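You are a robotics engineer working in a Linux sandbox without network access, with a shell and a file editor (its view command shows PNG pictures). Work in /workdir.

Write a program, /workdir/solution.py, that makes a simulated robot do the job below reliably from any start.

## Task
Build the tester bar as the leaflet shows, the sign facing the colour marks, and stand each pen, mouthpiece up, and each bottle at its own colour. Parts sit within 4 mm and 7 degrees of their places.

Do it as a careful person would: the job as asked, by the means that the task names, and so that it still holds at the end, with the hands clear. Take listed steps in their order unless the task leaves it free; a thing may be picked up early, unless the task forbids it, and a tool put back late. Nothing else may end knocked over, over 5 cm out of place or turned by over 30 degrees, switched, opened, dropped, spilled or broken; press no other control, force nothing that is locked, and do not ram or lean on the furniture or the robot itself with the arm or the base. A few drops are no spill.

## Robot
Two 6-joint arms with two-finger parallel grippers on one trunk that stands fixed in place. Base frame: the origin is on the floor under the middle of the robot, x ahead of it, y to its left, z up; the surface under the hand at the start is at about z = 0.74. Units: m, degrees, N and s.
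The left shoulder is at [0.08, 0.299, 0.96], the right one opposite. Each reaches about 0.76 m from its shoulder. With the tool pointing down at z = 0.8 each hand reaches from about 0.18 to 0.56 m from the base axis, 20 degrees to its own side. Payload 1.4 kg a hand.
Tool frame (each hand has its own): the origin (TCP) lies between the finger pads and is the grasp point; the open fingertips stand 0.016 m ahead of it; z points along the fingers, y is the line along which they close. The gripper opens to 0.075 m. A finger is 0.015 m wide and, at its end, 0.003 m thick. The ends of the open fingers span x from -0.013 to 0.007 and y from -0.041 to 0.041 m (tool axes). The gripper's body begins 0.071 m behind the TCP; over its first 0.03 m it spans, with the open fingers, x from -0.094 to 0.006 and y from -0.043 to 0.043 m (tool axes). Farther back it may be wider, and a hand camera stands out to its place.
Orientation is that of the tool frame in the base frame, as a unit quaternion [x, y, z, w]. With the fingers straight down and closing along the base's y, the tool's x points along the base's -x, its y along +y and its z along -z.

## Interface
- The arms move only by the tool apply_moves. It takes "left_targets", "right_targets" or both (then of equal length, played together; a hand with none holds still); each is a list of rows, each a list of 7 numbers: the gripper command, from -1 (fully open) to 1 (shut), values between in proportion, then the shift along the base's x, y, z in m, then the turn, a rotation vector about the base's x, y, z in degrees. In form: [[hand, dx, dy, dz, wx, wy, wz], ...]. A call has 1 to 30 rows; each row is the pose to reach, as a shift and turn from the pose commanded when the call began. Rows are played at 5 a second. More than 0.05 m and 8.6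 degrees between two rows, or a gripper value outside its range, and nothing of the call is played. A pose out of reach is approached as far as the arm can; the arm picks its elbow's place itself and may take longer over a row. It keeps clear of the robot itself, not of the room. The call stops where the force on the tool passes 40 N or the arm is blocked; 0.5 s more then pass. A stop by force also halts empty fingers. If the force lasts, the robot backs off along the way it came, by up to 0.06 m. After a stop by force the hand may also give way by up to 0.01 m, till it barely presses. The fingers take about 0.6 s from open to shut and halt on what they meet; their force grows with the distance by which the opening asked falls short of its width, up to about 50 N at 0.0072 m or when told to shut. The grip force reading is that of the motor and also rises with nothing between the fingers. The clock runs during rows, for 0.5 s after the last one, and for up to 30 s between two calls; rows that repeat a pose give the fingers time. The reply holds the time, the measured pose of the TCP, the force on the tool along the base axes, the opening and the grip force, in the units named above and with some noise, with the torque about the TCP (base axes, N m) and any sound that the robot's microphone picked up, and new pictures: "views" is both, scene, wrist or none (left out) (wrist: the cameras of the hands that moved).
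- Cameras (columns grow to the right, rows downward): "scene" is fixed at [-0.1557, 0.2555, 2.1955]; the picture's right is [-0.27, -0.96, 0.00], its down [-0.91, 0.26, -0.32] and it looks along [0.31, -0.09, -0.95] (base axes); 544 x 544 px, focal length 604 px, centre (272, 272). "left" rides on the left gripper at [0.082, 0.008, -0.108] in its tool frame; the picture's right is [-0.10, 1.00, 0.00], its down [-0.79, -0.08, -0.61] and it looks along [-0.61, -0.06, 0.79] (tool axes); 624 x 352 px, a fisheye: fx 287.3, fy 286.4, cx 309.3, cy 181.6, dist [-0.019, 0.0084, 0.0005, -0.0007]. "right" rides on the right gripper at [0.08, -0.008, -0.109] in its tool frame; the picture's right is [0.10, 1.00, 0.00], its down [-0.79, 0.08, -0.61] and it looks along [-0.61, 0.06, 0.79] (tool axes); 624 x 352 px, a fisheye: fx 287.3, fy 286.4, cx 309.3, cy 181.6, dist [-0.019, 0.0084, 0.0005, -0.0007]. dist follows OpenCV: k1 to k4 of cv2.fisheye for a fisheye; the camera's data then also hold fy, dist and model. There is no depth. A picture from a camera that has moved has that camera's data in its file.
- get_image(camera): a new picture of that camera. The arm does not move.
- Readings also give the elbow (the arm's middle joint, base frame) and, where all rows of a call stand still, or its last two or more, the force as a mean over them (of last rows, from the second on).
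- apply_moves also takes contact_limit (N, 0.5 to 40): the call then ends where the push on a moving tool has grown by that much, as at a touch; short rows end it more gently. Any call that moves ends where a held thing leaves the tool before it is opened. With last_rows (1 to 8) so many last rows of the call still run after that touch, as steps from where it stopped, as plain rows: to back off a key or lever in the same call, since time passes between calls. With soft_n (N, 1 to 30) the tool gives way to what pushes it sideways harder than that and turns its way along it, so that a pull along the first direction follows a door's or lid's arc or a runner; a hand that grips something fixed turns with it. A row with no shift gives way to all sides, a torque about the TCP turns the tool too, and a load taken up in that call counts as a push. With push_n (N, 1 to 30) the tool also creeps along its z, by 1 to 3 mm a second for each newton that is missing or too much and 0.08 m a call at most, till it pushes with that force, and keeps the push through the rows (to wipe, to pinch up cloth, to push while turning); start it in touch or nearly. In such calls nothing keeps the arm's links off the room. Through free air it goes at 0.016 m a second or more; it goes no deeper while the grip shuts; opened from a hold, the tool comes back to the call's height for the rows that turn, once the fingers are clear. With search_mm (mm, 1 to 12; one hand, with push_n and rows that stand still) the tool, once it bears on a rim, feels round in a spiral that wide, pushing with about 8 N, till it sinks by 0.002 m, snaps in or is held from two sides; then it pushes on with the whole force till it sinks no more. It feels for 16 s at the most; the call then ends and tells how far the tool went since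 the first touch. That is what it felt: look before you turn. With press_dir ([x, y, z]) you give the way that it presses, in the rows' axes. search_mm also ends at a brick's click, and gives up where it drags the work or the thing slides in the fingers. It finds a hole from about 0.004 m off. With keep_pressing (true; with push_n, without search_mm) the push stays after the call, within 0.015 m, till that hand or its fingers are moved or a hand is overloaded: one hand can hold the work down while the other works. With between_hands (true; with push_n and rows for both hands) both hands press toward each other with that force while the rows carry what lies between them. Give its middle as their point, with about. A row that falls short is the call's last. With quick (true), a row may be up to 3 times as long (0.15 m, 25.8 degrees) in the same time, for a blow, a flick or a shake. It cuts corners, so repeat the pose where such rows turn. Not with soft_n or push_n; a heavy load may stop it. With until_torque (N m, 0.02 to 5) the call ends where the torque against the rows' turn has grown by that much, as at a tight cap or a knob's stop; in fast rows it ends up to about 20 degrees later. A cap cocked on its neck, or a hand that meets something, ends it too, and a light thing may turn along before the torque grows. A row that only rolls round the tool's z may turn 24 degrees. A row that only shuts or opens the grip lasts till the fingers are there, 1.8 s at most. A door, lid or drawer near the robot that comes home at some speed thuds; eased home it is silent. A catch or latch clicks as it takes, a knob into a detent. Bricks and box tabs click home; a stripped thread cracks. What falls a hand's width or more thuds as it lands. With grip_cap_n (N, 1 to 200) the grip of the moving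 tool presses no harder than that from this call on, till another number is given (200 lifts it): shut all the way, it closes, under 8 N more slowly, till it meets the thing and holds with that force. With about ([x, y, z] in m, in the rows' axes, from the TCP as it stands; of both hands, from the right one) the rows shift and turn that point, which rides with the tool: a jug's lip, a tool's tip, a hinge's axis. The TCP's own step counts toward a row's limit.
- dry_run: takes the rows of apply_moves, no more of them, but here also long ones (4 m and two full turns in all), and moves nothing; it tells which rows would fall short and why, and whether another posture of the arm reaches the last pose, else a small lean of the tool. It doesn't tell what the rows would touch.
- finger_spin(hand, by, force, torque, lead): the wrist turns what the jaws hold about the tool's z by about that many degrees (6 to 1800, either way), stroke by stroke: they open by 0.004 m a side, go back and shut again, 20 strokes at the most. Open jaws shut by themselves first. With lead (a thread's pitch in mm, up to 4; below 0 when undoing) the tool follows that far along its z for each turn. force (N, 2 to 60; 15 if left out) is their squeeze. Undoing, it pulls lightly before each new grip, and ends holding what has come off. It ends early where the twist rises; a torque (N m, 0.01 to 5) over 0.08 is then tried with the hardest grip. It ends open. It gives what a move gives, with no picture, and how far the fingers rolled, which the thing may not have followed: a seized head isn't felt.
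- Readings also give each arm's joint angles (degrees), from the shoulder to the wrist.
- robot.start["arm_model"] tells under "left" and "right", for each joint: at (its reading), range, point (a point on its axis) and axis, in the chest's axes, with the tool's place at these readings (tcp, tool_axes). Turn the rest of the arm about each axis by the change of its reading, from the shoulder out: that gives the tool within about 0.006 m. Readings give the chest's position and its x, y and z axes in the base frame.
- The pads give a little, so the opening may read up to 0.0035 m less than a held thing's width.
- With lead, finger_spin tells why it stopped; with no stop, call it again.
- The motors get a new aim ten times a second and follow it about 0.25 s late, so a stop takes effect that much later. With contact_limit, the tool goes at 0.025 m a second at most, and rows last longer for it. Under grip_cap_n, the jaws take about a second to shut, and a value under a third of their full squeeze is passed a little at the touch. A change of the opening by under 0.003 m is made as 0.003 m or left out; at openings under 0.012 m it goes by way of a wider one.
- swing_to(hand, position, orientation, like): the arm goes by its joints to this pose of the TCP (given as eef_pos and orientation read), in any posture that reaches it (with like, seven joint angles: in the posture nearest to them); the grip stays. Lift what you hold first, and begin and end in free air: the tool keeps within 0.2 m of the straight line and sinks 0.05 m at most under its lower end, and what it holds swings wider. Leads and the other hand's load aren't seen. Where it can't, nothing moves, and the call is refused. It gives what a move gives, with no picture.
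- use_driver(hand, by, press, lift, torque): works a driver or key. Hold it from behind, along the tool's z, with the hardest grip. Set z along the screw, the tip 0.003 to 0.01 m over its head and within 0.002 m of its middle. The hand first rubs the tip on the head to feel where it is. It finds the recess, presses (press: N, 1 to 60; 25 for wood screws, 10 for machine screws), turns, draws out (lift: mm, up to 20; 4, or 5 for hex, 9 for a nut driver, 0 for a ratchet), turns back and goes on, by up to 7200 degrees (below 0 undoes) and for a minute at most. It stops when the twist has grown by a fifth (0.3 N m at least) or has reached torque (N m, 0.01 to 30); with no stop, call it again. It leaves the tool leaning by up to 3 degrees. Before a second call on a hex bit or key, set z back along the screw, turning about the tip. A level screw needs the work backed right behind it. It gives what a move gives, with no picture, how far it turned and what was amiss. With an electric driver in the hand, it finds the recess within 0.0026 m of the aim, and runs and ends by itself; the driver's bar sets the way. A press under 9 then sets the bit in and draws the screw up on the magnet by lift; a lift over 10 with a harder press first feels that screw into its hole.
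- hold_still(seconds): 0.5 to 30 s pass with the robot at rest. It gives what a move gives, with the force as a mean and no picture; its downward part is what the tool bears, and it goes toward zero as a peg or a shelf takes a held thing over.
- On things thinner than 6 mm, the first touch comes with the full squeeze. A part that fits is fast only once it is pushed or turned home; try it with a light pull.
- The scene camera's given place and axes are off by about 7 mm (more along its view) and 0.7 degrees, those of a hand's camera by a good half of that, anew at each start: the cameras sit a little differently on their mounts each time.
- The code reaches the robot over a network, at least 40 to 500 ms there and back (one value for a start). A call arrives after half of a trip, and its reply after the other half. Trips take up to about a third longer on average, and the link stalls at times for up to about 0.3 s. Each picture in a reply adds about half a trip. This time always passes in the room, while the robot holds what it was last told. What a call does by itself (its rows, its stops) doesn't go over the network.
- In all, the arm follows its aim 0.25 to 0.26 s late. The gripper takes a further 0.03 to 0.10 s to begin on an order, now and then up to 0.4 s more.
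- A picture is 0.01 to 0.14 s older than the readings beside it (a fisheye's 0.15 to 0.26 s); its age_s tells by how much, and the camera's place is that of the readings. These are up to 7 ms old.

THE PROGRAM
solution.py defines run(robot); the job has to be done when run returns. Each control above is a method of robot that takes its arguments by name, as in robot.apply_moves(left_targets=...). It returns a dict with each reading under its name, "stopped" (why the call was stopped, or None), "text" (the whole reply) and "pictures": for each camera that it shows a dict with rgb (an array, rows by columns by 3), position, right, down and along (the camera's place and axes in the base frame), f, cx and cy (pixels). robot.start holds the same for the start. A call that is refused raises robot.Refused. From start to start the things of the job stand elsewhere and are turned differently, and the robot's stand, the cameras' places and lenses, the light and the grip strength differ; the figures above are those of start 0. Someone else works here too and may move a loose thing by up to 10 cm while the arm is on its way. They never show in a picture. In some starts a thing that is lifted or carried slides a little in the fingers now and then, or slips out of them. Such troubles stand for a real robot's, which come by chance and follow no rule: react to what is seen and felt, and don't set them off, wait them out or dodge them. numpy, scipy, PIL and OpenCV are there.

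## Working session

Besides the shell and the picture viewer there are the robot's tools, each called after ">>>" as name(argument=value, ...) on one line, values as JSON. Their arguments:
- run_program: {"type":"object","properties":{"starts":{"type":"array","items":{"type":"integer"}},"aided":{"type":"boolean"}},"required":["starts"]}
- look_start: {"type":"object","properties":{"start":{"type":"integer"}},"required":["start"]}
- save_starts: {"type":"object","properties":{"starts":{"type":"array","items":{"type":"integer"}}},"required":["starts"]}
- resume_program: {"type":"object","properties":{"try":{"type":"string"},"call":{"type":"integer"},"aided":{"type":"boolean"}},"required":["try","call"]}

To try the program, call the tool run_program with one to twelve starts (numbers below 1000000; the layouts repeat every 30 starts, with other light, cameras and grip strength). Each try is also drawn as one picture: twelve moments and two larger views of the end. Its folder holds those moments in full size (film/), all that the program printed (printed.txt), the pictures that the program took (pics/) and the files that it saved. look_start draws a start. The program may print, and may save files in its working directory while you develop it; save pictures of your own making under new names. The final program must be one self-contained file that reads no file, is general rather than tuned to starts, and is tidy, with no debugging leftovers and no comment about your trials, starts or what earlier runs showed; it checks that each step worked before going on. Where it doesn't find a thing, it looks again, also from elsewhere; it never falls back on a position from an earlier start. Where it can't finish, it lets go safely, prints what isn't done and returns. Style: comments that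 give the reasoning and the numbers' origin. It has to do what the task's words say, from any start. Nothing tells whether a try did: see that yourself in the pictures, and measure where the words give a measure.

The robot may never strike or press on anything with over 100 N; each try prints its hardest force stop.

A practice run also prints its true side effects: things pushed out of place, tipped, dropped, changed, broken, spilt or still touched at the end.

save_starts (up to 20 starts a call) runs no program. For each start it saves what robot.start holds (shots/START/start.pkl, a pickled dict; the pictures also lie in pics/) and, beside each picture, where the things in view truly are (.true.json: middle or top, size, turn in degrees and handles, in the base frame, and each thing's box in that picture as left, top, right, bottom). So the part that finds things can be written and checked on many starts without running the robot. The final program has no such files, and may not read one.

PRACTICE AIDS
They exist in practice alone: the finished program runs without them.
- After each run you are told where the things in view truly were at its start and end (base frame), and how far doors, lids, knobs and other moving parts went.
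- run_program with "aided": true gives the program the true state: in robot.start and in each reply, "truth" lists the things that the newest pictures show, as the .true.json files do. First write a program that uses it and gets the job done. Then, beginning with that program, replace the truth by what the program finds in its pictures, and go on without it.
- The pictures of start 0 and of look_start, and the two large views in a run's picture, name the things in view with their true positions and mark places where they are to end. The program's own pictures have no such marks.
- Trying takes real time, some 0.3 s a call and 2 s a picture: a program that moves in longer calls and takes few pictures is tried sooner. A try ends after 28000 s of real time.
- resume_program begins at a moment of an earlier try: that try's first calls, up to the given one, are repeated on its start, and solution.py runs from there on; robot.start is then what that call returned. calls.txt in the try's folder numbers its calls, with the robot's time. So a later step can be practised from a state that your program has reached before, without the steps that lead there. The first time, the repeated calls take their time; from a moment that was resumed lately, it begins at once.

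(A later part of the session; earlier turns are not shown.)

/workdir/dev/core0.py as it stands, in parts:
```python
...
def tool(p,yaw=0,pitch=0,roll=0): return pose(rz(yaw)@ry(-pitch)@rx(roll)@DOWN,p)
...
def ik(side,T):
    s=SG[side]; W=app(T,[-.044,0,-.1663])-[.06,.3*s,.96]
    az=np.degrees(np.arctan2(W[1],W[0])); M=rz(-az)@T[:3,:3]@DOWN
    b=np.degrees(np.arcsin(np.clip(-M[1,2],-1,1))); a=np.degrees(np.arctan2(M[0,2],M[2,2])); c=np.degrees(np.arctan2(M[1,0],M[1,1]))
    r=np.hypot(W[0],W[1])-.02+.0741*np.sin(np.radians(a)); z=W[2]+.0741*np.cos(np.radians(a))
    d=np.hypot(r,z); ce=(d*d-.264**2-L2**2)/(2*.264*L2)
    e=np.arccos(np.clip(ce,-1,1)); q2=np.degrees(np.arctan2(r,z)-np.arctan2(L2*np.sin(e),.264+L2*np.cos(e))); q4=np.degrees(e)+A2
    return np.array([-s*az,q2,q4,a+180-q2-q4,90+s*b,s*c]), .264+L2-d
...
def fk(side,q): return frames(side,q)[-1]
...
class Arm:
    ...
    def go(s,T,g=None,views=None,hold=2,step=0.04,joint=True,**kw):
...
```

```bash
cd /workdir && cat dev/geofit.py dev/truth.py dev/core0.py dev/calib1.py sheet.py
```

```text
import sys; sys.path.insert(0,'/workdir/dev')
from sol import *
import pickle, time
import calib1
np.set_printoptions(precision=2,suppress=True,linewidth=170)
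def world(start,truth,cal=None):
    B=Belief(); N={}
    T=N['table']=B.add(Node('table',None,shift(z=TABLE_Z)),spread([0,0,.3],0))
    def at(name,k=0): return [t for t in truth if t['name']==name][k]
    def fl(t,z=0): return flat(*t['centre'][:2],t['yaw'],z)
    st=lambda mm=1,d=.5: spread([mm,mm,.2],[.05,.05,d])
    N['base']=B.add(Node('base',T,fl(at('tester bar base'),BASE_HEIGHT*MM),base_shape()),st())
    p0,p1=at('side panel',0),at('side panel',1); c=(np.array(p0['centre'])+p1['centre'])/2
    N['pb']=B.add(Node('pb',T,flat(c[0],c[1],p0['yaw']),block_shape(120,76,18)),st())
    for k,x in enumerate((-30,30)): N[f'panel{k}']=B.add(Node(f'panel{k}',N['pb'],shift(x*MM,0,.006),panel_shape()),spread(.4,.4))
    N['rest']=B.add(Node('rest',T,fl(at('pen shelf')),rest_shape()),st()); N['shelf']=B.add(Node('shelf',N['rest'],shift(z=.014),shelf_shape()),st())
    N['sb']=B.add(Node('sb',T,fl(at('sign')),block_shape(120,50,18)),st()); N['sign']=B.add(Node('sign',N['sb'],shift(z=.006),sign_shape()),spread([1,.5,.3],[2,.1,.3]))
    N['penb']=B.add(Node('penb',T,fl(at('blue tester pen')),block_shape(220,48,28)),st())
    for c,b in zip(COLOURS,['tobacco','menthol','vanilla','cherry','blueberry']):
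        N[c+'pen']=B.add(Node(c+'pen',N['penb'],inverse(N['penb'].world)@fl(at(c+' tester pen'),.746),pen_shape()),spread([.7,.7,.2],[.7,.7,0])); N[c+'pen'].paint(c)
        N[c+'bot']=B.add(Node(c+'bot',T,fl(at(b+' tester bottle')),bottle_shape(COLOURS[c])),spread([.5,.5,.1],0))
    for s in SIDES:
        J=N[s]=B.add(Joints(s),np.r_[[2*DEG]*6,[.12*DEG]*6]); m=inverse(calib1.rd(start,s))@camera_pose(start['pictures'][s])
        N[s+'cam']=B.add(Node(s+'cam',J,m),spread([4,4,6],.5))
        if cal is not None:
            o=cal[s]; J.errors=np.r_[o[:6]*DEG,np.zeros(6)]; N[s+'cam'].local=m@nudge(np.r_[o[6:9]*MM,o[9:12]*DEG])
        for g in(-1,1): N[s+str(g)]=B.add(Node(s+'finger',J,np.eye(4),finger_shape(g)))
        B.add(Node(s+'palm',J,np.eye(4),palm_shape()))
    return B,N
def sense(B,N,r):
    for s in SIDES:
        N[s].errors=np.r_[N[s].errors[:6],np.zeros(6)]; N[s].read(calib1.jq(r,s)); B.forget(N[s].slots[6:],[.12*DEG]*6)
        for g in(-1,1): N[s+str(g)].local=shift(y=g*r[s+'_grip_width']/2)
def overlay(pic,edges,sc=2,box=None):
    im=cv2.resize(pic.rgb[...,::-1],None,fx=sc,fy=sc,interpolation=cv2.INTER_CUBIC); t,f=edges.measure(pic,1.5); p=pic.pixels(edges.world())
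    c=f&(np.linalg.norm(t-p,axis=1)<1)
    for u,k in zip(p,c): cv2.circle(im,tuple(np.round(((u+.5)*sc-.5)*8).astype(int)),8,(0,255,0) if k else (0,0,255),-1,cv2.LINE_AA,3)
    return im[::-1,::-1].copy() if pic.dist is not None else im
if __name__=='__main__':
    from truth import layout
    start=pickle.load(open('shots/1/start.pkl','rb')); B,N=world(start,layout(1),calib1.O); ims=[]
    for f,idx in [('004',[1,4,6,7,8,15,16,17]),('006',[8,11,14,17,20,23,26,29,32,35,37,38,39])]:
        L=pickle.load(open(f'runs/{f}_start1/log.pkl','rb'))
        for i in idx:
            r=L[i]
            if not r['pictures']: continue
            s=list(r['pictures'])[0]; sense(B,N,r); pic=Picture(r['pictures'][s],N[s+'cam']); t=time.time()
            sh=B.update(pic,[b for b in B.bodies() if 'finger' not in b.name])
            print(f,i,'%.1fs'%(time.time()-t),{b.name:round(float(v),2) for b,v in sh.items() if v==v})
            ims.append(overlay(pic,Edges(pic,B.bodies(),B.bodies()),1.4))
    cv2.imwrite('v/a.png',np.vstack([np.hstack([ims[a],ims[b]]) for a,b in[(1,4),(6,7),(12,19)]]))
import json
def layout(s):
    th={}
    for c in ['scene','left','right']:
        for t in json.load(open(f'/workdir/shots/{s%30}/pics/000_{c}.true.json'))['things']:
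            th[(t['name'],tuple(t['centre']))]=t
    return list(th.values())
import numpy as np, cv2, pickle
from scipy.spatial.transform import Rotation as Rot
def rx(a): a=np.radians(a); c,s=np.cos(a),np.sin(a); return np.array([[1,0,0],[0,c,-s],[0,s,c]])
def ry(a): a=np.radians(a); c,s=np.cos(a),np.sin(a); return np.array([[c,0,s],[0,1,0],[-s,0,c]])
def rz(a): a=np.radians(a); c,s=np.cos(a),np.sin(a); return np.array([[c,-s,0],[s,c,0],[0,0,1]])
def pose(R=np.eye(3),p=(0,0,0)):
    T=np.eye(4); T[:3,:3]=R; T[:3,3]=p; return T
def inv(T): return pose(T[:3,:3].T,-T[:3,:3].T@T[:3,3])
def app(T,P): return np.asarray(P)@T[:3,:3].T+T[:3,3]
def rotv(w): return cv2.Rodrigues(np.asarray(w,float))[0]
def logv(R): return Rot.from_matrix(R).as_rotvec()
DOWN=np.diag([-1.,1,-1])
def tool(p,yaw=0,pitch=0,roll=0): return pose(rz(yaw)@ry(-pitch)@rx(roll)@DOWN,p)
SG={'left':1,'right':-1}
LO=np.array([-148,-88,2,-88,2,-118.]);HI=np.array([173,118,175,88,178,118.])
L2=np.hypot(.245,.06); A2=np.degrees(np.arctan2(.06,.245))
def ik(side,T):
    s=SG[side]; W=app(T,[-.044,0,-.1663])-[.06,.3*s,.96]
    az=np.degrees(np.arctan2(W[1],W[0])); M=rz(-az)@T[:3,:3]@DOWN
    b=np.degrees(np.arcsin(np.clip(-M[1,2],-1,1))); a=np.degrees(np.arctan2(M[0,2],M[2,2])); c=np.degrees(np.arctan2(M[1,0],M[1,1]))
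    r=np.hypot(W[0],W[1])-.02+.0741*np.sin(np.radians(a)); z=W[2]+.0741*np.cos(np.radians(a))
    d=np.hypot(r,z); ce=(d*d-.264**2-L2**2)/(2*.264*L2)
    e=np.arccos(np.clip(ce,-1,1)); q2=np.degrees(np.arctan2(r,z)-np.arctan2(L2*np.sin(e),.264+L2*np.cos(e))); q4=np.degrees(e)+A2
    return np.array([-s*az,q2,q4,a+180-q2-q4,90+s*b,s*c]), .264+L2-d
def frames(side,q):
    s=SG[side]; F=[]; T=pose(rz(-s*q[0]),[.06,.3*s,.96]); F.append(T)
    T=T@pose(ry(q[1]),[.02,0,0]); F.append(T)
    T=T@pose(ry(q[2]-90),[0,0,.264]); F.append(T)
    T=T@pose(ry(q[3]-90),[.245,0,.06]); F.append(T)
    T=T@pose(rx(s*(q[4]-90)),[0,0,-.0741]); F.append(T)
    T=T@pose(rz(s*q[5])); F.append(T)
    F.append(T@pose(DOWN,[-.044,0,-.1663])); return F
def fk(side,q): return frames(side,q)[-1]
def ok(side,T,m=3):
    q,sl=ik(side,T); return sl>0.006 and (q>LO+m).all() and (q<HI-m).all()
def rd(r,side): return pose(Rot.from_quat(r[side+'_orientation']).as_matrix(),r[side+'_eef_pos'])
def jq(r,side): return np.array(r[side+'_joint angles'])[[0,1,3,4,5,6]]
def campose(p):
    R=np.array([p['right'],p['down'],p['along']]).T; u,_,v=np.linalg.svd(R); return pose(u@v,p['position'])
def proj(p,X):
    X=np.asarray(X); f=np.array([p['f'],p.get('fy',p['f'])]); c=np.array([p['cx'],p['cy']])
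    if 'dist' not in p: return X[...,:2]/X[...,2:]*f+c
    r=np.hypot(X[...,0],X[...,1])+1e-12; t=np.arctan2(r,X[...,2]); k=p['dist']; t2=t*t
    return X[...,:2]*(t*(1+t2*(k[0]+t2*(k[1]+t2*(k[2]+t2*k[3]))))/r)[...,None]*f+c
def unproj(p,u):
    x=(np.asarray(u,float)-[p['cx'],p['cy']])/[p['f'],p.get('fy',p['f'])]
    if 'dist' not in p: d=np.concatenate([x,np.ones_like(x[...,:1])],-1); return d/np.linalg.norm(d,axis=-1,keepdims=True)
    r=np.linalg.norm(x,axis=-1)+1e-12; t=r.copy(); k=p['dist']
    for _ in range(6): t2=t*t; t=r/(1+t2*(k[0]+t2*(k[1]+t2*(k[2]+t2*k[3]))))
    return np.concatenate([x*(np.sin(t)/r)[...,None],np.cos(t)[...,None]],-1)
class Arm:
    def __init__(s,robot,side,log):
        s.r=robot; s.side=side; s.last=robot.start; s.T=rd(robot.start,side); s.g=-1; s.log=log
    def go(s,T,g=None,views=None,hold=2,step=0.04,joint=True,**kw):
        if g is not None: s.g=g
        q0,_=ik(s.side,s.T); q1,_=ik(s.side,T)
        if not ok(s.side,T,1): print('not reachable',q1.round(),_); return
        n=int(max(1,np.ceil(np.linalg.norm(T[:3,3]-s.T[:3,3])/step),np.ceil(np.degrees(np.linalg.norm(logv(T[:3,:3]@s.T[:3,:3].T)))/7),np.ceil(abs(q1-q0).max()/8)))
        if joint: P=[fk(s.side,q0+(q1-q0)*k/n) for k in range(1,n+1)]
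        else: P=[pose(rotv(logv(T[:3,:3]@s.T[:3,:3].T)*k/n)@s.T[:3,:3],s.T[:3,3]+(T[:3,3]-s.T[:3,3])*k/n) for k in range(1,n+1)]
        P+=[T]*hold
        while P:
            C,P=P[:25],P[25:]
            rows=[[s.g,*(A[:3,3]-s.T[:3,3]),*np.degrees(logv(A[:3,:3]@s.T[:3,:3].T))] for A in C]
            k=dict(kw); k[s.side+'_targets']=rows
            if views and not P: k['views']=views
            r=s.r.apply_moves(**k); s.T=C[-1]; s.last=r
        M=rd(r,s.side)
        print(len(s.log),s.side,T[:3,3].round(3),'err',((M[:3,3]-T[:3,3])*1000).round(1),np.degrees(logv(M[:3,:3]@T[:3,:3].T)).round(1),r['stopped'],jq(r,s.side),r[s.side+'_wrist_force'],r[s.side+'_grip_width'],[l for l in r['text'].split('\n') if 'reach' in l or 'sound' in l])
        r['cmd']=T; r['side']=s.side; s.log.append(r)
        return r
from fit0 import *
from scipy.optimize import least_squares
import os
def truepose(o,s,r):
    q=jq(r,s); return fk(s,q+o[:6])@inv(fk(s,q))@rd(r,s)
def truecam(o,s,r):
    return truepose(o,s,r)@inv(rd(r,s))@campose(r['pictures'][s])@dT(np.r_[o[6:9]/1000,np.radians(o[9:12])])
if not os.path.exists('/workdir/cal1x.pkl'):
    D=[d for d in pickle.load(open('/workdir/cal1.pkl','rb')) if d['B'][1,3]<0.02 and d['q'][1]<60]
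    def err(x,d):
        o=x[:12] if d['side']=='left' else x[12:24]; s=d['side']
        C=fk(s,d['q']+o[:6])@inv(fk(s,d['q']))@d['Cr']@dT(np.r_[o[6:9]/1000,np.radians(o[9:12])])
        Ct=d['B']@pose(rz(x[26]),[x[24]/1000,x[25]/1000,x[27]/1000])@inv(d['T']); Tt=inv(d['Cr'])@d['Tr']; C=C@Tt; Ct=Ct@Tt
        return np.r_[(Ct-C)[:3,3]*1000,np.degrees(logv(Ct[:3,:3]@C[:3,:3].T))]
    sig=np.r_[[2]*6,[4]*3,[.5]*3]; sig=np.r_[sig,sig,.3,.3,.3,.3]
    x=least_squares(lambda x:np.r_[np.concatenate([err(x,d)/[1,1,1,.2,.2,.2] for d in D]),x/sig],np.zeros(28)).x
    print(x.round(2),np.array([err(x,d) for d in D]).std(0)); pickle.dump(x,open('/workdir/cal1x.pkl','wb'))
X=pickle.load(open('/workdir/cal1x.pkl','rb')); O={'left':X[:12],'right':X[12:24]}
def drawing(p,T,o,ex,ey,xr,yr,sc,grid=10,gamma=.7):
    """picture p rectified onto a plane of frame T (object to camera); ranges in mm"""
    a,b=np.meshgrid(np.arange(xr[0],xr[1],1/sc),np.arange(yr[1],yr[0],-1/sc))
    P=(np.array(o)+a[...,None]*ex+b[...,None]*ey)/1000
    u=proj(p,app(T,P)).astype('f4'); im=cv2.remap(p['rgb'],u[...,0],u[...,1],cv2.INTER_CUBIC)[...,::-1]
    im=(255*(im/255.)**gamma).astype('u1').copy(); ov=im.copy()
    for x in range(-200,201,grid):
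        if xr[0]<=x<xr[1]: c=int(round((x-xr[0])*sc)); cv2.line(ov,(c,0),(c,9999),(0,0,255) if x else (255,0,0),1); (x%(2*grid)==0) and cv2.putText(im,str(x),(c+1,12),0,.4,(200,0,0),1)
        if yr[0]<=x<yr[1]: c=int(round((yr[1]-x)*sc)); cv2.line(ov,(0,c),(9999,c),(0,0,255) if x else (255,0,0),1); (x%(2*grid)==0) and cv2.putText(im,str(x),(0,c-1),0,.4,(200,0,0),1)
    return cv2.addWeighted(im,.7,ov,.3,0)
import sys, cv2, numpy as np
# usage: sheet.py out cols scale files...
out,cols,sc=sys.argv[1],int(sys.argv[2]),float(sys.argv[3]); ims=[]
for f in sys.argv[4:]:
    im=cv2.imread(f)
    if 'left' in f or 'right' in f: im=im[::-1,::-1].copy()
    im=cv2.resize(im,None,fx=sc,fy=sc,interpolation=cv2.INTER_CUBIC if sc>1 else cv2.INTER_AREA)
    cv2.putText(im,f.split('/')[-1][:-4],(5,18),0,0.6,(0,255,255),2); ims.append(im)
h=max(i.shape[0] for i in ims); w=max(i.shape[1] for i in ims)
ims=[np.pad(i,((0,h-i.shape[0]),(0,w-i.shape[1]),(0,0))) for i in ims]
while len(ims)%cols: ims.append(np.zeros_like(ims[0]))
cv2.imwrite(out,np.vstack([np.hstack(ims[i:i+cols]) for i in range(0,len(ims),cols)]))
```

View /workdir/start0/pics/000_scene.png

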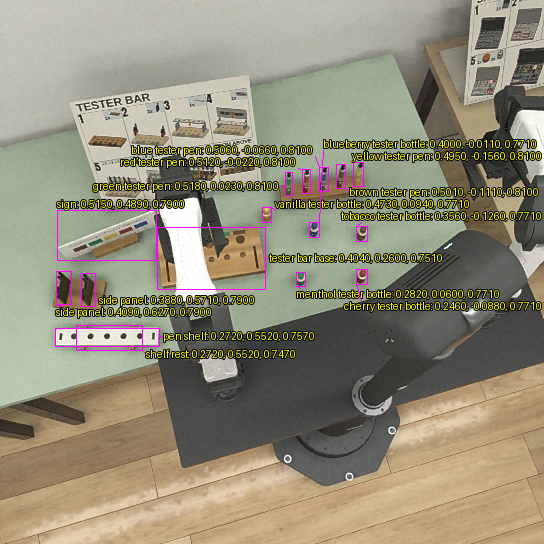

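View /workdir/v/a.png

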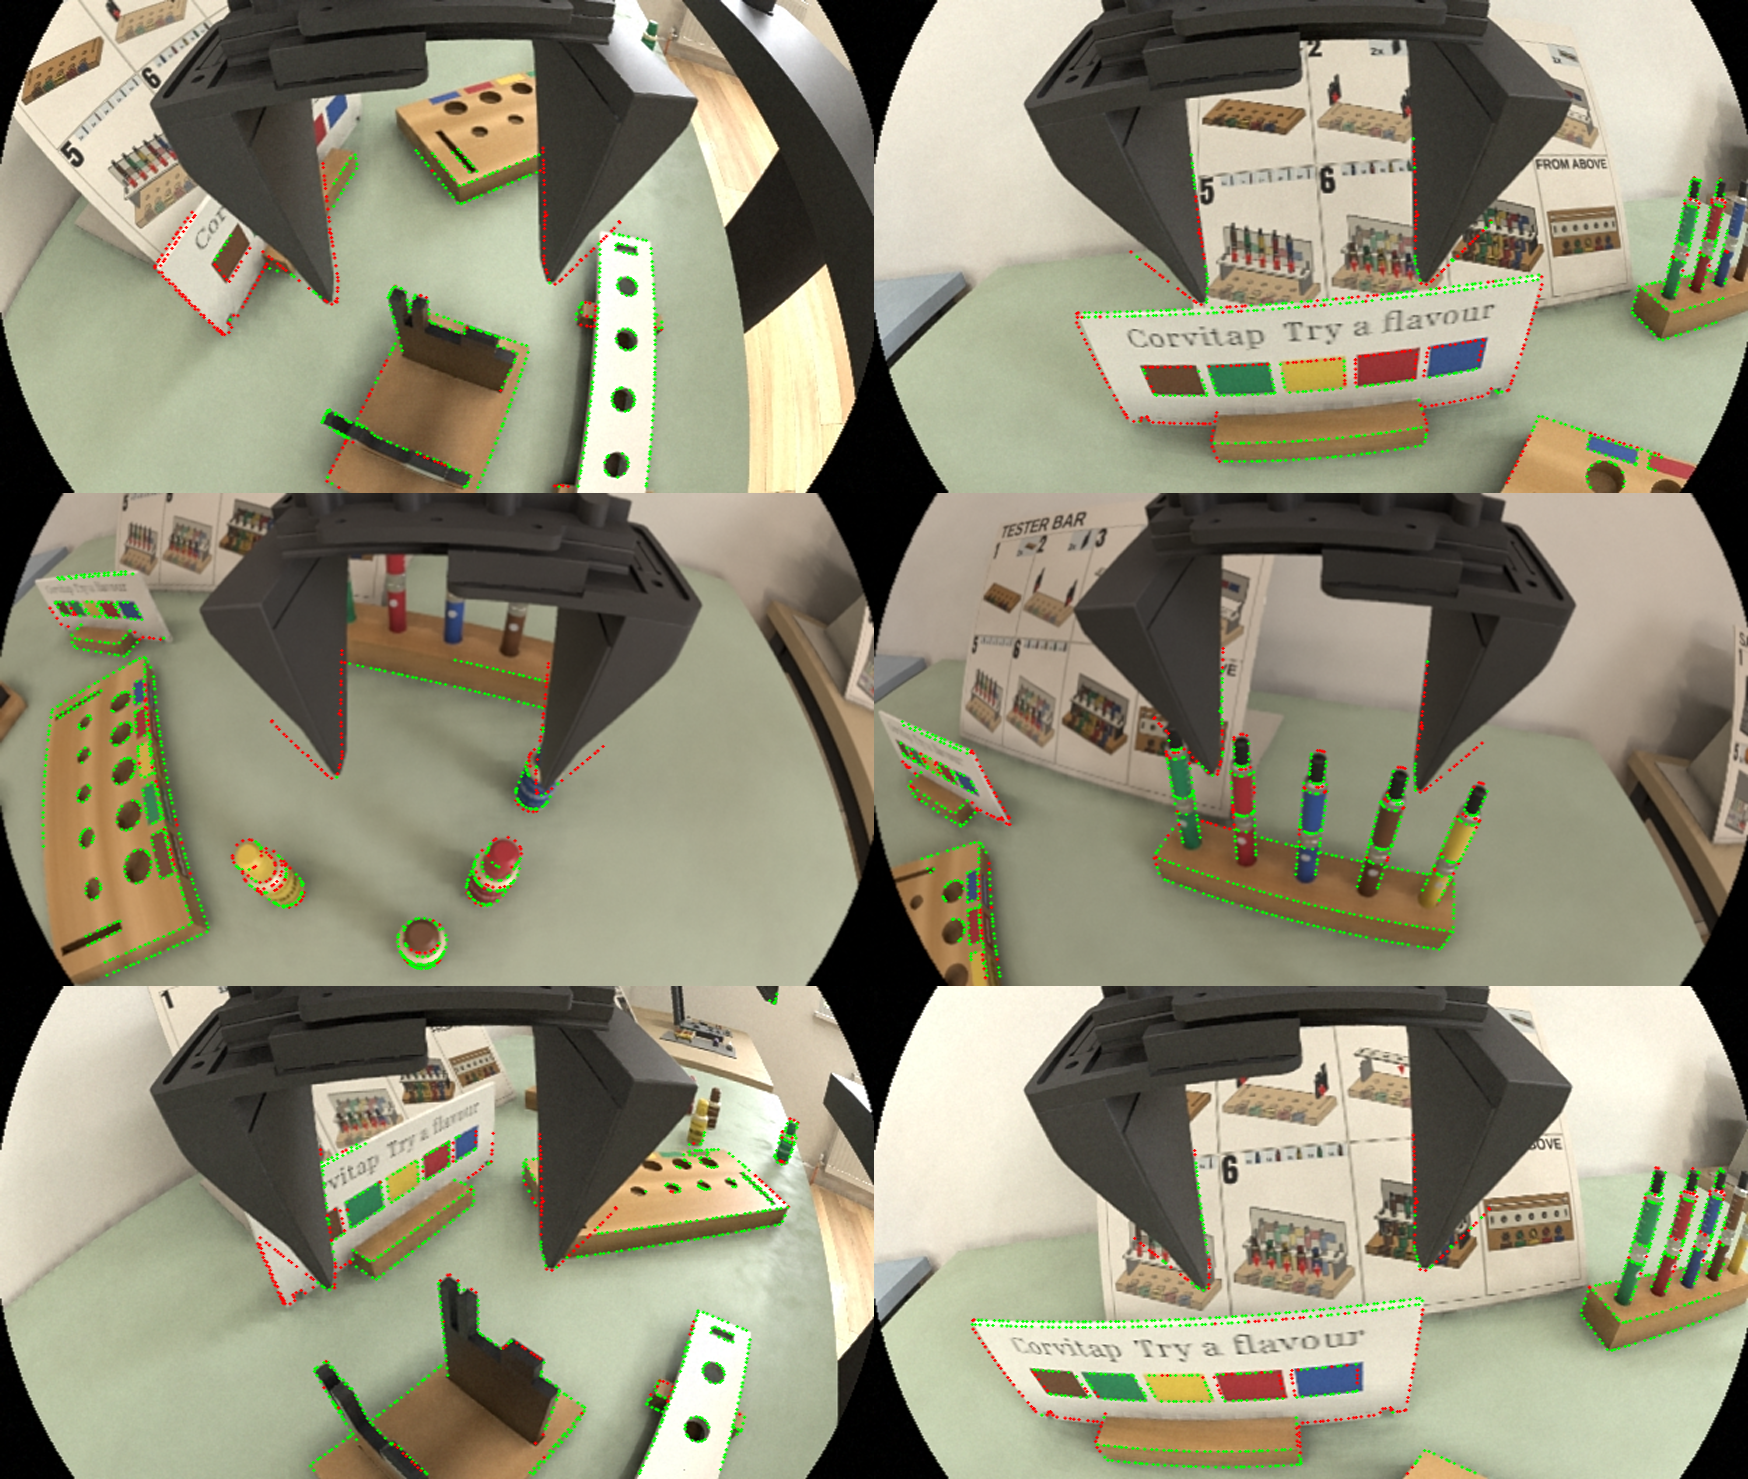

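```bash
cd /workdir && cat solution.py && cat shots/0/pics/000_scene.true.json | python3 -c "import json,sys; d=json.load(sys.stdin); print(d.keys()); [print(t) for t in d['things']]" && ls runs runs/007_start1
```

```text
import sys; sys.path.insert(0,'/workdir/dev')
from calib1 import *
def run(robot):
    sys.stdout=open('out.txt','w'); log=[]
    L=Arm(robot,'left',log); R=Arm(robot,'right',log)
    def toread(A,T): return fk(A.side,ik(A.side,T)[0]-O[A.side][:6])
    def to(A,T,n=3,**k):
        G=toread(A,T); A.go(G,joint=False,**k); qg=ik(A.side,G)[0]
        for i in range(n):
            e=qg-jq(A.last,A.side); A.go(fk(A.side,ik(A.side,A.T)[0]+e*.9),hold=1)
    def th(A,name):
        r=A.go(A.T,views='both',hold=1); t=[t for t in r['truth'] if name in t['name']]; print('TRUTH',t); return t[-1]
    def call(A,rows,**k):
        r=robot.apply_moves(**{A.side+'_targets':rows},**k); r['side']=A.side; r['cmd']=A.T; log.append(r); A.last=r; A.T=rd(r,A.side)
        print(len(log)-1,'CALL',k,[l for l in r['text'].split('\n') if not l.startswith(('chest','left_el','right_el',{'left':'right','right':'left'}[A.side]))])
    to(L,tool([.44,.1,.93],-20,10),0); to(L,tool([.44,.06,.84],-20,10),0); to(L,tool([.44,.1,.93],-20,10),0)
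    b=th(L,'base'); B=pose(rz(b['yaw']),[*b['centre'][:2],.7615])
    G=tool([0,-.0324,.007],-90,0)
    to(L,B@pose(p=[0,0,.03])@G,views='wrist'); to(L,B@G,1); L.go(L.T,g=1,hold=6,views='wrist')
    print(L.last['text'])
    T=L.T; D=pose(p=[.38,.06,0])@pose(rz(-45))@pose(p=[-b['centre'][0],-b['centre'][1],0])
    L.go(D@T,joint=False,step=.02,views='wrist'); L.go(L.T,g=-1,hold=4); L.go(pose(p=[0,0,.12])@L.T,joint=False)
    b=th(L,'base'); B=pose(rz(b['yaw']),[*b['centre'][:2],.7615])
    # panel
    to(L,tool([.45,.32,.93],-9,10),0); p=th(L,'side panel'); P=pose(rz(p['yaw']),[*p['centre'][:2],.746])
    G=tool([0,0,.055],90,0); L.g=0
    to(L,P@pose(p=[0,0,.05])@G,2); to(L,P@G,2); L.go(L.T,g=1,hold=6,views='wrist'); L.go(pose(p=[0,0,.12])@L.T,joint=False,views='wrist')
    S=B@pose(p=[.112,.0218,0]); 
    to(L,S@pose(p=[0,0,.08])@G,0,views='wrist'); to(L,S@pose(p=[0,0,.006])@G,4); th(L,'side panel')
    call(L,[[1,0,0,0,0,0,0]]*10,push_n=10,search_mm=4,views='wrist'); th(L,'side panel'); th(L,'base')
    L.go(L.T,g=0,hold=4); L.go(pose(p=[0,0,.12])@L.T,joint=False); th(L,'side panel')
    # push the panel block
    to(L,tool([.37,.36,.9],0,0),0); L.g=1; to(L,tool([.40,.36,.82],0,0),0); to(L,tool([.40,.36,.767],0,0),2)
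    call(L,[[1,.005*k,0,0,0,0,0] for k in range(1,8)],contact_limit=15,views='wrist'); th(L,'panel')
    L.go(pose(p=[-.01,0,.15])@L.T,joint=False); to(L,tool([.3,.3,1.0],-40,20),0)
    # bottle and pen
    to(R,tool([.35,-.25,.95],20,30),0); t=th(R,'vanilla'); G=tool([*t['centre'][:2],.785],25,35); R.g=-.2
    to(R,pose(p=[0,0,.06])@G,1,views='wrist'); to(R,G,2); R.go(R.T,g=1,hold=6,views='wrist'); R.go(pose(p=[0,0,.1])@R.T,joint=False,views='wrist')
    H=app(B,[-.08,-.0324,0]); G=tool([H[0],H[1],.7615+.045+.005],25,35); to(R,pose(p=[0,0,.06])@G,0); to(R,G,4); th(R,'vanilla')
    call(R,[[1,0,0,0,0,0,0]]*10,push_n=10,search_mm=4,press_dir=[0,0,-1],views='wrist'); th(R,'vanilla'); th(R,'base')
    R.go(R.T,g=-.2,hold=4); R.go(pose(p=[0,0,.14])@R.T,joint=False); th(R,'vanilla')
    to(R,tool([.53,-.2,.95],10,35),0); t=th(R,'blue tester pen'); G=tool([*t['centre'][:2],.845],10,35); R.g=0
    to(R,pose(p=[-.03,0,.02])@G,1,views='wrist'); to(R,G,2); R.go(R.T,g=1,hold=6,views='wrist'); R.go(pose(p=[0,0,.05])@R.T,joint=False,views='wrist')
    H=app(B,[0,.0098,0]); G=tool([H[0],H[1],.7615+.099+.005],45,35); to(R,pose(p=[0,0,.08])@G,0); to(R,G,4); th(R,'blue tester pen')
    call(R,[[1,0,0,0,0,0,0]]*10,push_n=10,search_mm=4,press_dir=[0,0,-1],views='wrist'); th(R,'blue tester pen'); th(R,'base')
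    R.go(R.T,g=0,hold=4); R.go(pose(p=[-.03,-.03,.06])@R.T,joint=False); th(R,'blue tester pen')
    pickle.dump(log,open('log.pkl','wb'))
dict_keys(['time_s', 'things'])
{'name': 'tester bar base', 'centre': [0.404, 0.26, 0.751], 'size': [0.26, 0.12, 0.022], 'yaw': 83.0, 'tilt': 0, 'foot_top_z': [0.74, 0.761], 'box': [157, 227, 265, 289]}
{'name': 'side panel', 'centre': [0.409, 0.627, 0.79], 'size': [0.006, 0.06, 0.088], 'yaw': -111.0, 'tilt': 0, 'foot_top_z': [0.746, 0.834], 'box': [56, 271, 71, 304]}
{'name': 'side panel', 'centre': [0.388, 0.571, 0.79], 'size': [0.006, 0.06, 0.088], 'yaw': -111.0, 'tilt': 0, 'foot_top_z': [0.746, 0.834], 'box': [81, 273, 95, 306]}
{'name': 'pen shelf', 'centre': [0.272, 0.552, 0.757], 'size': [0.248, 0.042, 0.006], 'yaw': -106.0, 'tilt': 0, 'foot_top_z': [0.754, 0.76], 'box': [55, 328, 159, 346]}
{'name': 'sign', 'centre': [0.515, 0.489, 0.79], 'size': [0.248, 0.004, 0.088], 'yaw': -82.0, 'tilt': 2, 'foot_top_z': [0.746, 0.834], 'box': [57, 210, 156, 260]}
{'name': 'brown tester pen', 'centre': [0.501, -0.111, 0.81], 'size': [0.014, 0.014, 0.128], 'yaw': 83.0, 'tilt': 0, 'foot_top_z': [0.746, 0.874], 'box': [336, 164, 345, 188]}
{'name': 'tobacco tester bottle', 'centre': [0.356, -0.126, 0.771], 'size': [0.022, 0.022, 0.062], 'yaw': -65.0, 'tilt': 0, 'foot_top_z': [0.74, 0.802], 'box': [356, 226, 367, 241]}
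{'name': 'green tester pen', 'centre': [0.518, 0.023, 0.81], 'size': [0.014, 0.014, 0.128], 'yaw': 83.0, 'tilt': 0, 'foot_top_z': [0.746, 0.874], 'box': [285, 172, 292, 195]}
{'name': 'menthol tester bottle', 'centre': [0.282, 0.06, 0.771], 'size': [0.022, 0.022, 0.062], 'yaw': -105.0, 'tilt': 0, 'foot_top_z': [0.74, 0.802], 'box': [296, 272, 305, 286]}
{'name': 'yellow tester pen', 'centre': [0.495, -0.156, 0.81], 'size': [0.014, 0.014, 0.128], 'yaw': 83.0, 'tilt': 0, 'foot_top_z': [0.746, 0.874], 'box': [353, 162, 363, 186]}
{'name': 'vanilla tester bottle', 'centre': [0.473, 0.094, 0.771], 'size': [0.022, 0.022, 0.062], 'yaw': -2.0, 'tilt': 0, 'foot_top_z': [0.74, 0.802], 'box': [262, 207, 271, 222]}
{'name': 'red tester pen', 'centre': [0.512, -0.022, 0.81], 'size': [0.014, 0.014, 0.128], 'yaw': 83.0, 'tilt': 0, 'foot_top_z': [0.746, 0.874], 'box': [302, 169, 310, 193]}
{'name': 'cherry tester bottle', 'centre': [0.246, -0.088, 0.771], 'size': [0.022, 0.022, 0.062], 'yaw': -165.0, 'tilt': 0, 'foot_top_z': [0.74, 0.802], 'box': [356, 269, 367, 284]}
{'name': 'blue tester pen', 'centre': [0.506, -0.066, 0.81], 'size': [0.014, 0.014, 0.128], 'yaw': 83.0, 'tilt': 0, 'foot_top_z': [0.746, 0.874], 'box': [319, 167, 328, 191]}
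{'name': 'blueberry tester bottle', 'centre': [0.4, -0.011, 0.771], 'size': [0.022, 0.022, 0.062], 'yaw': 156.0, 'tilt': 0, 'foot_top_z': [0.74, 0.802], 'box': [309, 222, 319, 237]}
{'name': 'shelf rest', 'centre': [0.272, 0.552, 0.747], 'size': [0.16, 0.06, 0.014], 'yaw': -106.0, 'tilt': 0, 'foot_top_z': [0.74, 0.754], 'box': [76, 325, 142, 350]}
runs:
002_start1
004_start1
005_start1
006_start1
007_start1

runs/007_start1:
calls.txt
film
film.png
log.pkl
out.txt
pics
printed.txt
solution.py
```

```bash
cd /workdir && cat runs/007_start1/out.txt | grep -A1 -E "CALL|TRUTH" | cut -c1-900 | head -60; cat > solution.py <<'EOF'
import sys; sys.path.insert(0,'/workdir/dev')
from core0 import *
import pickle
def run(robot):
    sys.stdout=open('out.txt','w'); log=[]
    R=Arm(robot,'right',log)
    T=tool([.42,-.12,.93],30,35)
    R.go(T); q0=ik('right',T)[0]
    def step(q,tag,hold=0):
        R.go(fk('right',q),hold=hold); log[-1]['tag']=tag; log[-1]['q']=q.copy()
    for j in range(6):
        q=q0.copy()
        for d in [.1]*22+[-.1]*34+[.1]*12:
            q[j]+=d; step(q,j)
    P=T.copy()
    for d in [1]*3+[5]*4+[-1]*30:
        P[2,3]+=d/1000; step(ik('right',P)[0],'z')
    pickle.dump(log,open('log.pkl','wb'))
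EOF
```

```text
TRUTH [{'name': 'tester bar base', 'centre': [0.424, 0.047, 0.751], 'size': [0.26, 0.12, 0.022], 'yaw': 43.0, 'tilt': 0, 'foot_top_z': [0.74, 0.761]}]
4 left [0.444 0.024 0.799] err [2.3 3.1 4.6] [-0.  -0.7  0.5] None [35.6 67.9 39.2 73.  88.7 -9. ] [-7.0, 5.0, -0.1] 0.0749 []
--
TRUTH [{'name': 'tester bar base', 'centre': [0.383, 0.057, 0.751], 'size': [0.26, 0.12, 0.022], 'yaw': 1.0, 'tilt': 0, 'foot_top_z': [0.74, 0.761]}]
15 left [0.448 0.318 0.931] err [-1.1  2.8 -2. ] [ 0.5  0.3 -0.1] None [ -3.3  27.6  80.7  62.9  86.8 -10.5] [-1.6, -0.3, -2.9] 0.0749 []
--
TRUTH [{'name': 'side panel', 'centre': [0.462, 0.378, 0.79], 'size': [0.006, 0.06, 0.088], 'yaw': -99.0, 'tilt': 0, 'foot_top_z': [0.746, 0.834]}, {'name': 'side panel', 'centre': [0.453, 0.319, 0.79], 'size': [0.006, 0.06, 0.088], 'yaw': -99.0, 'tilt': 0, 'foot_top_z': [0.746, 0.834]}]
17 left [0.451 0.317 0.852] err [-2.   0.7  1.2] [-0.2  0.1 -0.2] None [-2.4 41.1 77.8 62.1 88.1 -9.6] [-4.4, 0.7, -0.1] 0.0379 []
--
TRUTH [{'name': 'side panel', 'centre': [0.46, 0.376, 0.79], 'size': [0.006, 0.06, 0.088], 'yaw': -100.0, 'tilt': 0, 'foot_top_z': [0.746, 0.834]}, {'name': 'side panel', 'centre': [0.496, 0.084, 0.814], 'size': [0.006, 0.06, 0.088], 'yaw': 2.0, 'tilt': 1, 'foot_top_z': [0.769, 0.858]}]
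32 CALL {'push_n': 10, 'search_mm': 4, 'views': 'wrist'} ['time_s: 72.8', 'left_eef_pos: [0.5012, 0.0806, 0.8145]', 'left_orientation: [0.726, -0.686, 0.032, 0.016]', 'left_wrist_force: [-2.4, 0.8, 11.1]', 'left_mean force: [-1.01, 0.5, 9.51]', 'left_wrist_torque: [0.33, 0.04, -0.03]', 'left_grip_width: 0.005', 'left_gripper_force: 53.8', 'left_joint angles: [20.8, 49.8, 0.0, 72.3, 55.2, 87.0, 114.1]', "left joints allow a turn about the tool's z of: [240.0, 0.0]", 'the left tool went since the first touch: [0.0013, 0.0005, 0.0008]']
33 left [0.501 0.081 0.814] err [-0.1 -0.1  0.1] [ 0.  -0.2  0. ] None [ 20.8  49.7  72.3  55.2  87.  114.1] [0.2, -0.4, 11.1] 0.005 []
TRUTH [{'name': 'side panel', 'centre': [0.46, 0.376, 0.79], 'size': [0.006, 0.06, 0.088], 'yaw': -100.0, 'tilt': 0, 'foot_top_z': [0.746, 0.834]}, {'name': 'side panel', 'centre': [0.501, 0.081, 0.806], 'size': [0.006, 0.06, 0.088], 'yaw': 2.0, 'tilt': 3, 'foot_top_z': [0.761, 0.851]}]
34 left [0.501 0.081 0.814] err [ 0.  -0.1  0.1] [ 0.  -0.2  0. ] None [ 20.8  49.7  72.3  55.2  87.  114.1] [-1.3, 0.2, 9.3] 0.005 []
TRUTH [{'name': 'tester bar base', 'centre': [0.384, 0.057, 0.751], 'size': [0.26, 0.12, 0.022], 'yaw': 1.0, 'tilt': 0, 'foot_top_z': [0.74, 0.762]}]
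35 left [0.501 0.081 0.814] err [-10.    6.1 -26.1] [1.8 2.2 0.2] None [ 20.8  51.8  74.3  53.9  87.8 114.2] [-2.1, -0.3, 0.7] 0.0372 []
--
TRUTH [{'name': 'side panel', 'centre': [0.46, 0.376, 0.79], 'size': [0.006, 0.06, 0.088], 'yaw': -100.0, 'tilt': 0, 'foot_top_z': [0.746, 0.834]}, {'name': 'side panel', 'centre': [0.454, 0.081, 0.764], 'size': [0.006, 0.06, 0.088], 'yaw': 143.0, 'tilt': 90, 'foot_top_z': [0.761, 0.767]}]
38 left [0.369 0.357 0.902] err [-11.7   7.5 -37. ] [ 3.1 -1.9  0.1] None [-10.5  19.9 107.7  50.7  91.1  -8.5] [4.2, -0.2, -0.2] 0.0372 []
--
43 CALL {'contact_limit': 15, 'views': 'wrist'} ['time_s: 92.7', 'left_eef_pos: [0.4155, 0.3485, 0.7825]', 'left_orientation: [-0.016, 0.998, -0.03, -0.044]', 'left_wrist_force: [-8.4, 1.3, 21.9]', 'left_wrist_torque: [0.47, -1.78, 0.05]', 'left_grip_width: 0.0', 'left_gripper_force: 41.2', 'left_joint angles: [-8.2, 45.4, 0.0, 88.8, 51.3, 87.2, -6.5]', "left joints allow a turn about the tool's z of: [110.0, -130.0]"]
44 left [0.416 0.348 0.782] err [ 0.1 -0.1  0.1] [0. 0. 0.] None [-8.2 45.4 88.8 51.3 87.2 -6.5] [-7.0, 0.8, 21.9] 0.0 []
TRUTH [{'name': 'side panel', 'centre': [0.501, 0.365, 0.789], 'size': [0.006, 0.06, 0.088], 'yaw': -104.0, 'tilt': 10, 'foot_top_z': [0.745, 0.833]}, {'name': 'side panel', 'centre': [0.454, 0.081, 0.764], 'size': [0.006, 0.06, 0.088], 'yaw': 143.0, 'tilt': 90, 'foot_top_z': [0.761, 0.767]}]
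45 left [0.406 0.348 0.932] err [-16.1 -11.3 -52.6] [-2.7  4.1 -0. ] None [-8.  35.2 83.9 70.7 85.1 -6.5] [-1.1, -0.1, -2.3] 0.0 []
--
TRUTH [{'name': 'vanilla tester bottle', 'centre': [0.409, -0.126, 0.771], 'size': [0.022, 0.022, 0.062], 'yaw': 70.0, 'tilt': 0, 'foot_top_z': [0.74, 0.802]}]
49 right [ 0.405 -0.122  0.848] err [-5.  -0.1  0. ] [0.  0.7 0.2] None [ 26.1  12.6 127.4   4.7  87.5   4.5] [-2.9, -2.9, 0.8] 0.0451 []
--
TRUTH [{'name': 'vanilla tester bottle', 'centre': [0.306, 0.024, 0.804], 'size': [0.022, 0.022, 0.062], 'yaw': 71.0, 'tilt': 0, 'foot_top_z': [0.773, 0.835]}]
63 CALL {'push_n': 10, 'search_mm': 4, 'press_dir': [0, 0, -1], 'views': 'wrist'} ['time_s: 134.8', 'right_eef_pos: [0.2989, 0.0282, 0.8193]', 'right_orientation: [-0.183, 0.937, 0.099, 0.281]', 'right_wrist_force: [0.1, -0.7, 1.5]', 'right_mean force: [0.41, -0.36, 1.88]', 'right_wrist_torque: [-0.05, 0.02, 0.1]', 'right_grip_width: 0.0204', 'right_gripper_force: 53.9', 'right_joint angles: [56.8, 21.7, 0.0, 121.9, 4.7, 104.6, 30.5]', "right hand out of reach, approached as far as the arm can: row 1, 2, 3, 4, 5, 6, 7, 8, 9, 10 (row 1: the arm would meet the robot's body; short by 0.0 m and 0.0 degrees)", "right joints allow a turn about the tool's z of: [90.0, -150.0]"]
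64 right [0.299 0.028 0.819] err [ 0.  -0.1 -0.1] [0. 0. 0.] None [ 56.8  21.7 121.9   4.7 104.6  30.5] [0.2, -1.1, 2.0] 0.0204 []
TRUTH [{'name': 'vanilla tester bottle', 'centre': [0.305, 0.024, 0.801], 'size': [0.022, 0.022, 0.062], 'yaw': 71.0, 'tilt': 0, 'foot_top_z': [0.77, 0.833]}]
65 right [0.299 0.028 0.819] err [-0.1 -0.1 -0.1] [-0.   0.1  0. ] None [ 56.8  21.7 121.9   4.7 104.6  30.5] [0.1, -0.9, 2.1] 0.0204 []
TRUTH [{'name': 'tester bar base', 'centre': [0.384, 0.057, 0.751], 'size': [0.26, 0.12, 0.022], 'yaw': 1.0, 'tilt': 0, 'foot_top_z': [0.74, 0.761]}]
66 right [0.299 0.028 0.819] err [-0.3  0.1 -0.8] [-0.1  0.1 -0. ] None [ 56.8  21.8 121.9   4.7 104.6  30.5] [-0.3, -1.6, 1.9] 0.0454 []
--
TRUTH [{'name': 'vanilla tester bottle', 'centre': [0.291, 0.028, 0.784], 'size': [0.022, 0.022, 0.062], 'yaw': 66.0, 'tilt': 33, 'foot_top_z': [0.751, 0.816]}]
69 right [ 0.528 -0.196  0.953] err [-2.5 -2.7 -2.3] [-0.3 -0.6 -0.7] None [11.5 22.1 89.5 31.9 89.2  5.2] [-5.5, -1.4, -1.5] 0.0454 []
--
TRUTH [{'name': 'blue tester pen', 'centre': [0.613, -0.191, 0.81], 'size': [0.014, 0.014, 0.128], 'yaw': 84.0, 'tilt': 0, 'foot_top_z': [0.746, 0.874]}]
71 right [ 0.582 -0.188  0.869] err [-4.3 -0.9  0.2] [-0.3  0.3 -0.6] None [11.3 38.7 82.5 23.3 88.8  5.2] [-0.7, 0.7, 0.4] 0.0372 []
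--
TRUTH [{'name': 'blue tester pen', 'centre': [0.382, 0.066, 0.828], 'size': [0.014, 0.014, 0.128], 'yaw': 119.0, 'tilt': 1, 'foot_top_z': [0.763, 0.892]}]
85 CALL {'push_n': 10, 'search_mm': 4, 'press_dir': [0, 0, -1], 'views': 'wrist'} ['time_s: 186.2', 'right_eef_pos: [0.3799, 0.0728, 0.8642]', 'right_orientation: [-0.318, 0.847, 0.198, 0.378]', 'right_wrist_force: [1.0, 1.0, 11.1]', 'right_mean force: [0.54, 0.13, 8.98]', 'right_wrist_torque: [-0.09, -0.03, -0.09]', 'right_grip_width: 0.0125', 'right_gripper_force: 53.7', 'right_joint angles: [48.9, 24.7, 0.0, 115.4, -10.6, 90.6, 7.4]', "right joints allow a turn about the tool's z of: [110.0, -130.0]", 'the right tool went since the first touch: [0.0, -0.0006, 0.0002]']
86 right [0.38  0.073 0.864] err [0. 0. 0.] [0. 0. 0.] None [ 48.9  24.7 115.4 -10.6  90.6   7.4] [1.1, 1.1, 9.9] 0.0125 []
TRUTH [{'name': 'blue tester pen', 'centre': [0.386, 0.07, 0.825], 'size': [0.014, 0.014, 0.128], 'yaw': 121.0, 'tilt': 1, 'foot_top_z': [0.761, 0.889]}]
87 right [0.38  0.073 0.864] err [0. 0. 0.] [0. 0. 0.] None [ 48.9  24.7 115.4 -10.6  90.6   7.4] [1.0, 1.0, 9.2] 0.0125 []
TRUTH [{'name': 'tester bar base', 'centre': [0.384, 0.057, 0.751], 'size': [0.26, 0.12, 0.022], 'yaw': 1.0, 'tilt': 0, 'foot_top_z': [0.74, 0.761]}]
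88 right [0.38  0.073 0.864] err [-33.6 -35.4 -52.2] [-9.3  8.8  0.5] None [ 48.9  27.1 117.9  -2.7  89.8   7.4] [-1.2, -0.8, 1.7] 0.0377 []
--
TRUTH [{'name': 'blue tester pen', 'centre': [0.339, 0.025, 0.768], 'size': [0.014, 0.014, 0.128], 'yaw': 133.0, 'tilt': 90, 'foot_top_z': [0.76, 0.777]}]
```

>>> run_program(starts=[1], aided=true)

```text
start 1: the program ran to its end; ended at 410 s after 446 calls; force stops 0; side effects: none; picture: runs/008_start1/film.png
truly, at the start (base frame, m): tester bar base middle [0.424, 0.047, 0.751], turned 43.0 degrees; side panel middle [0.462, 0.378, 0.79], turned -99.0 degrees; side panel middle [0.453, 0.319, 0.79], turned -99.0 degrees; pen shelf middle [0.349, 0.32, 0.757], turned -90.0 degrees; sign middle [0.603, 0.213, 0.79], turned -93.0 degrees; brown tester pen middle [0.608, -0.236, 0.81], turned 84.0 degrees; tobacco tester bottle middle [0.393, -0.21, 0.771], turned 88.0 degrees; green tester pen middle [0.623, -0.102, 0.81], turned 84.0 degrees; menthol tester bottle middle [0.273, -0.176, 0.771], turned -102.0 degrees; yellow tester pen middle [0.603, -0.281, 0.81], turned 84.0 degrees; vanilla tester bottle middle [0.409, -0.126, 0.771], turned 70.0 degrees; red tester pen middle [0.618, -0.147, 0.81], turned 84.0 degrees; cherry tester bottle middle [0.435, -0.239, 0.771], turned -2.0 degrees; blue tester pen middle [0.613, -0.191, 0.81], turned 84.0 degrees; blueberry tester bottle middle [0.5, -0.262, 0.771], turned -4.0 degrees; shelf rest middle [0.349, 0.32, 0.747], turned -90.0 degrees
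truly, at the end (base frame, m): tester bar base middle [0.424, 0.047, 0.751], turned 43.0 degrees; side panel middle [0.462, 0.378, 0.79], turned -99.0 degrees; side panel middle [0.453, 0.319, 0.79], turned -99.0 degrees; pen shelf middle [0.349, 0.32, 0.757], turned -90.0 degrees; sign middle [0.603, 0.213, 0.79], turned -93.0 degrees; brown tester pen middle [0.608, -0.236, 0.81], turned 84.0 degrees; tobacco tester bottle middle [0.393, -0.21, 0.771], turned 88.0 degrees; green tester pen middle [0.623, -0.102, 0.81], turned 84.0 degrees; menthol tester bottle middle [0.273, -0.176, 0.771], turned -102.0 degrees; yellow tester pen middle [0.603, -0.281, 0.81], turned 84.0 degrees; vanilla tester bottle middle [0.409, -0.126, 0.771], turned 70.0 degrees; red tester pen middle [0.618, -0.147, 0.81], turned 84.0 degrees; cherry tester bottle middle [0.435, -0.239, 0.771], turned -2.0 degrees; blue tester pen middle [0.613, -0.191, 0.81], turned 84.0 degrees; blueberry tester bottle middle [0.5, -0.262, 0.771], turned -4.0 degrees; pen block middle [0.613, -0.191, 0.754], turned -96.0 degrees
```

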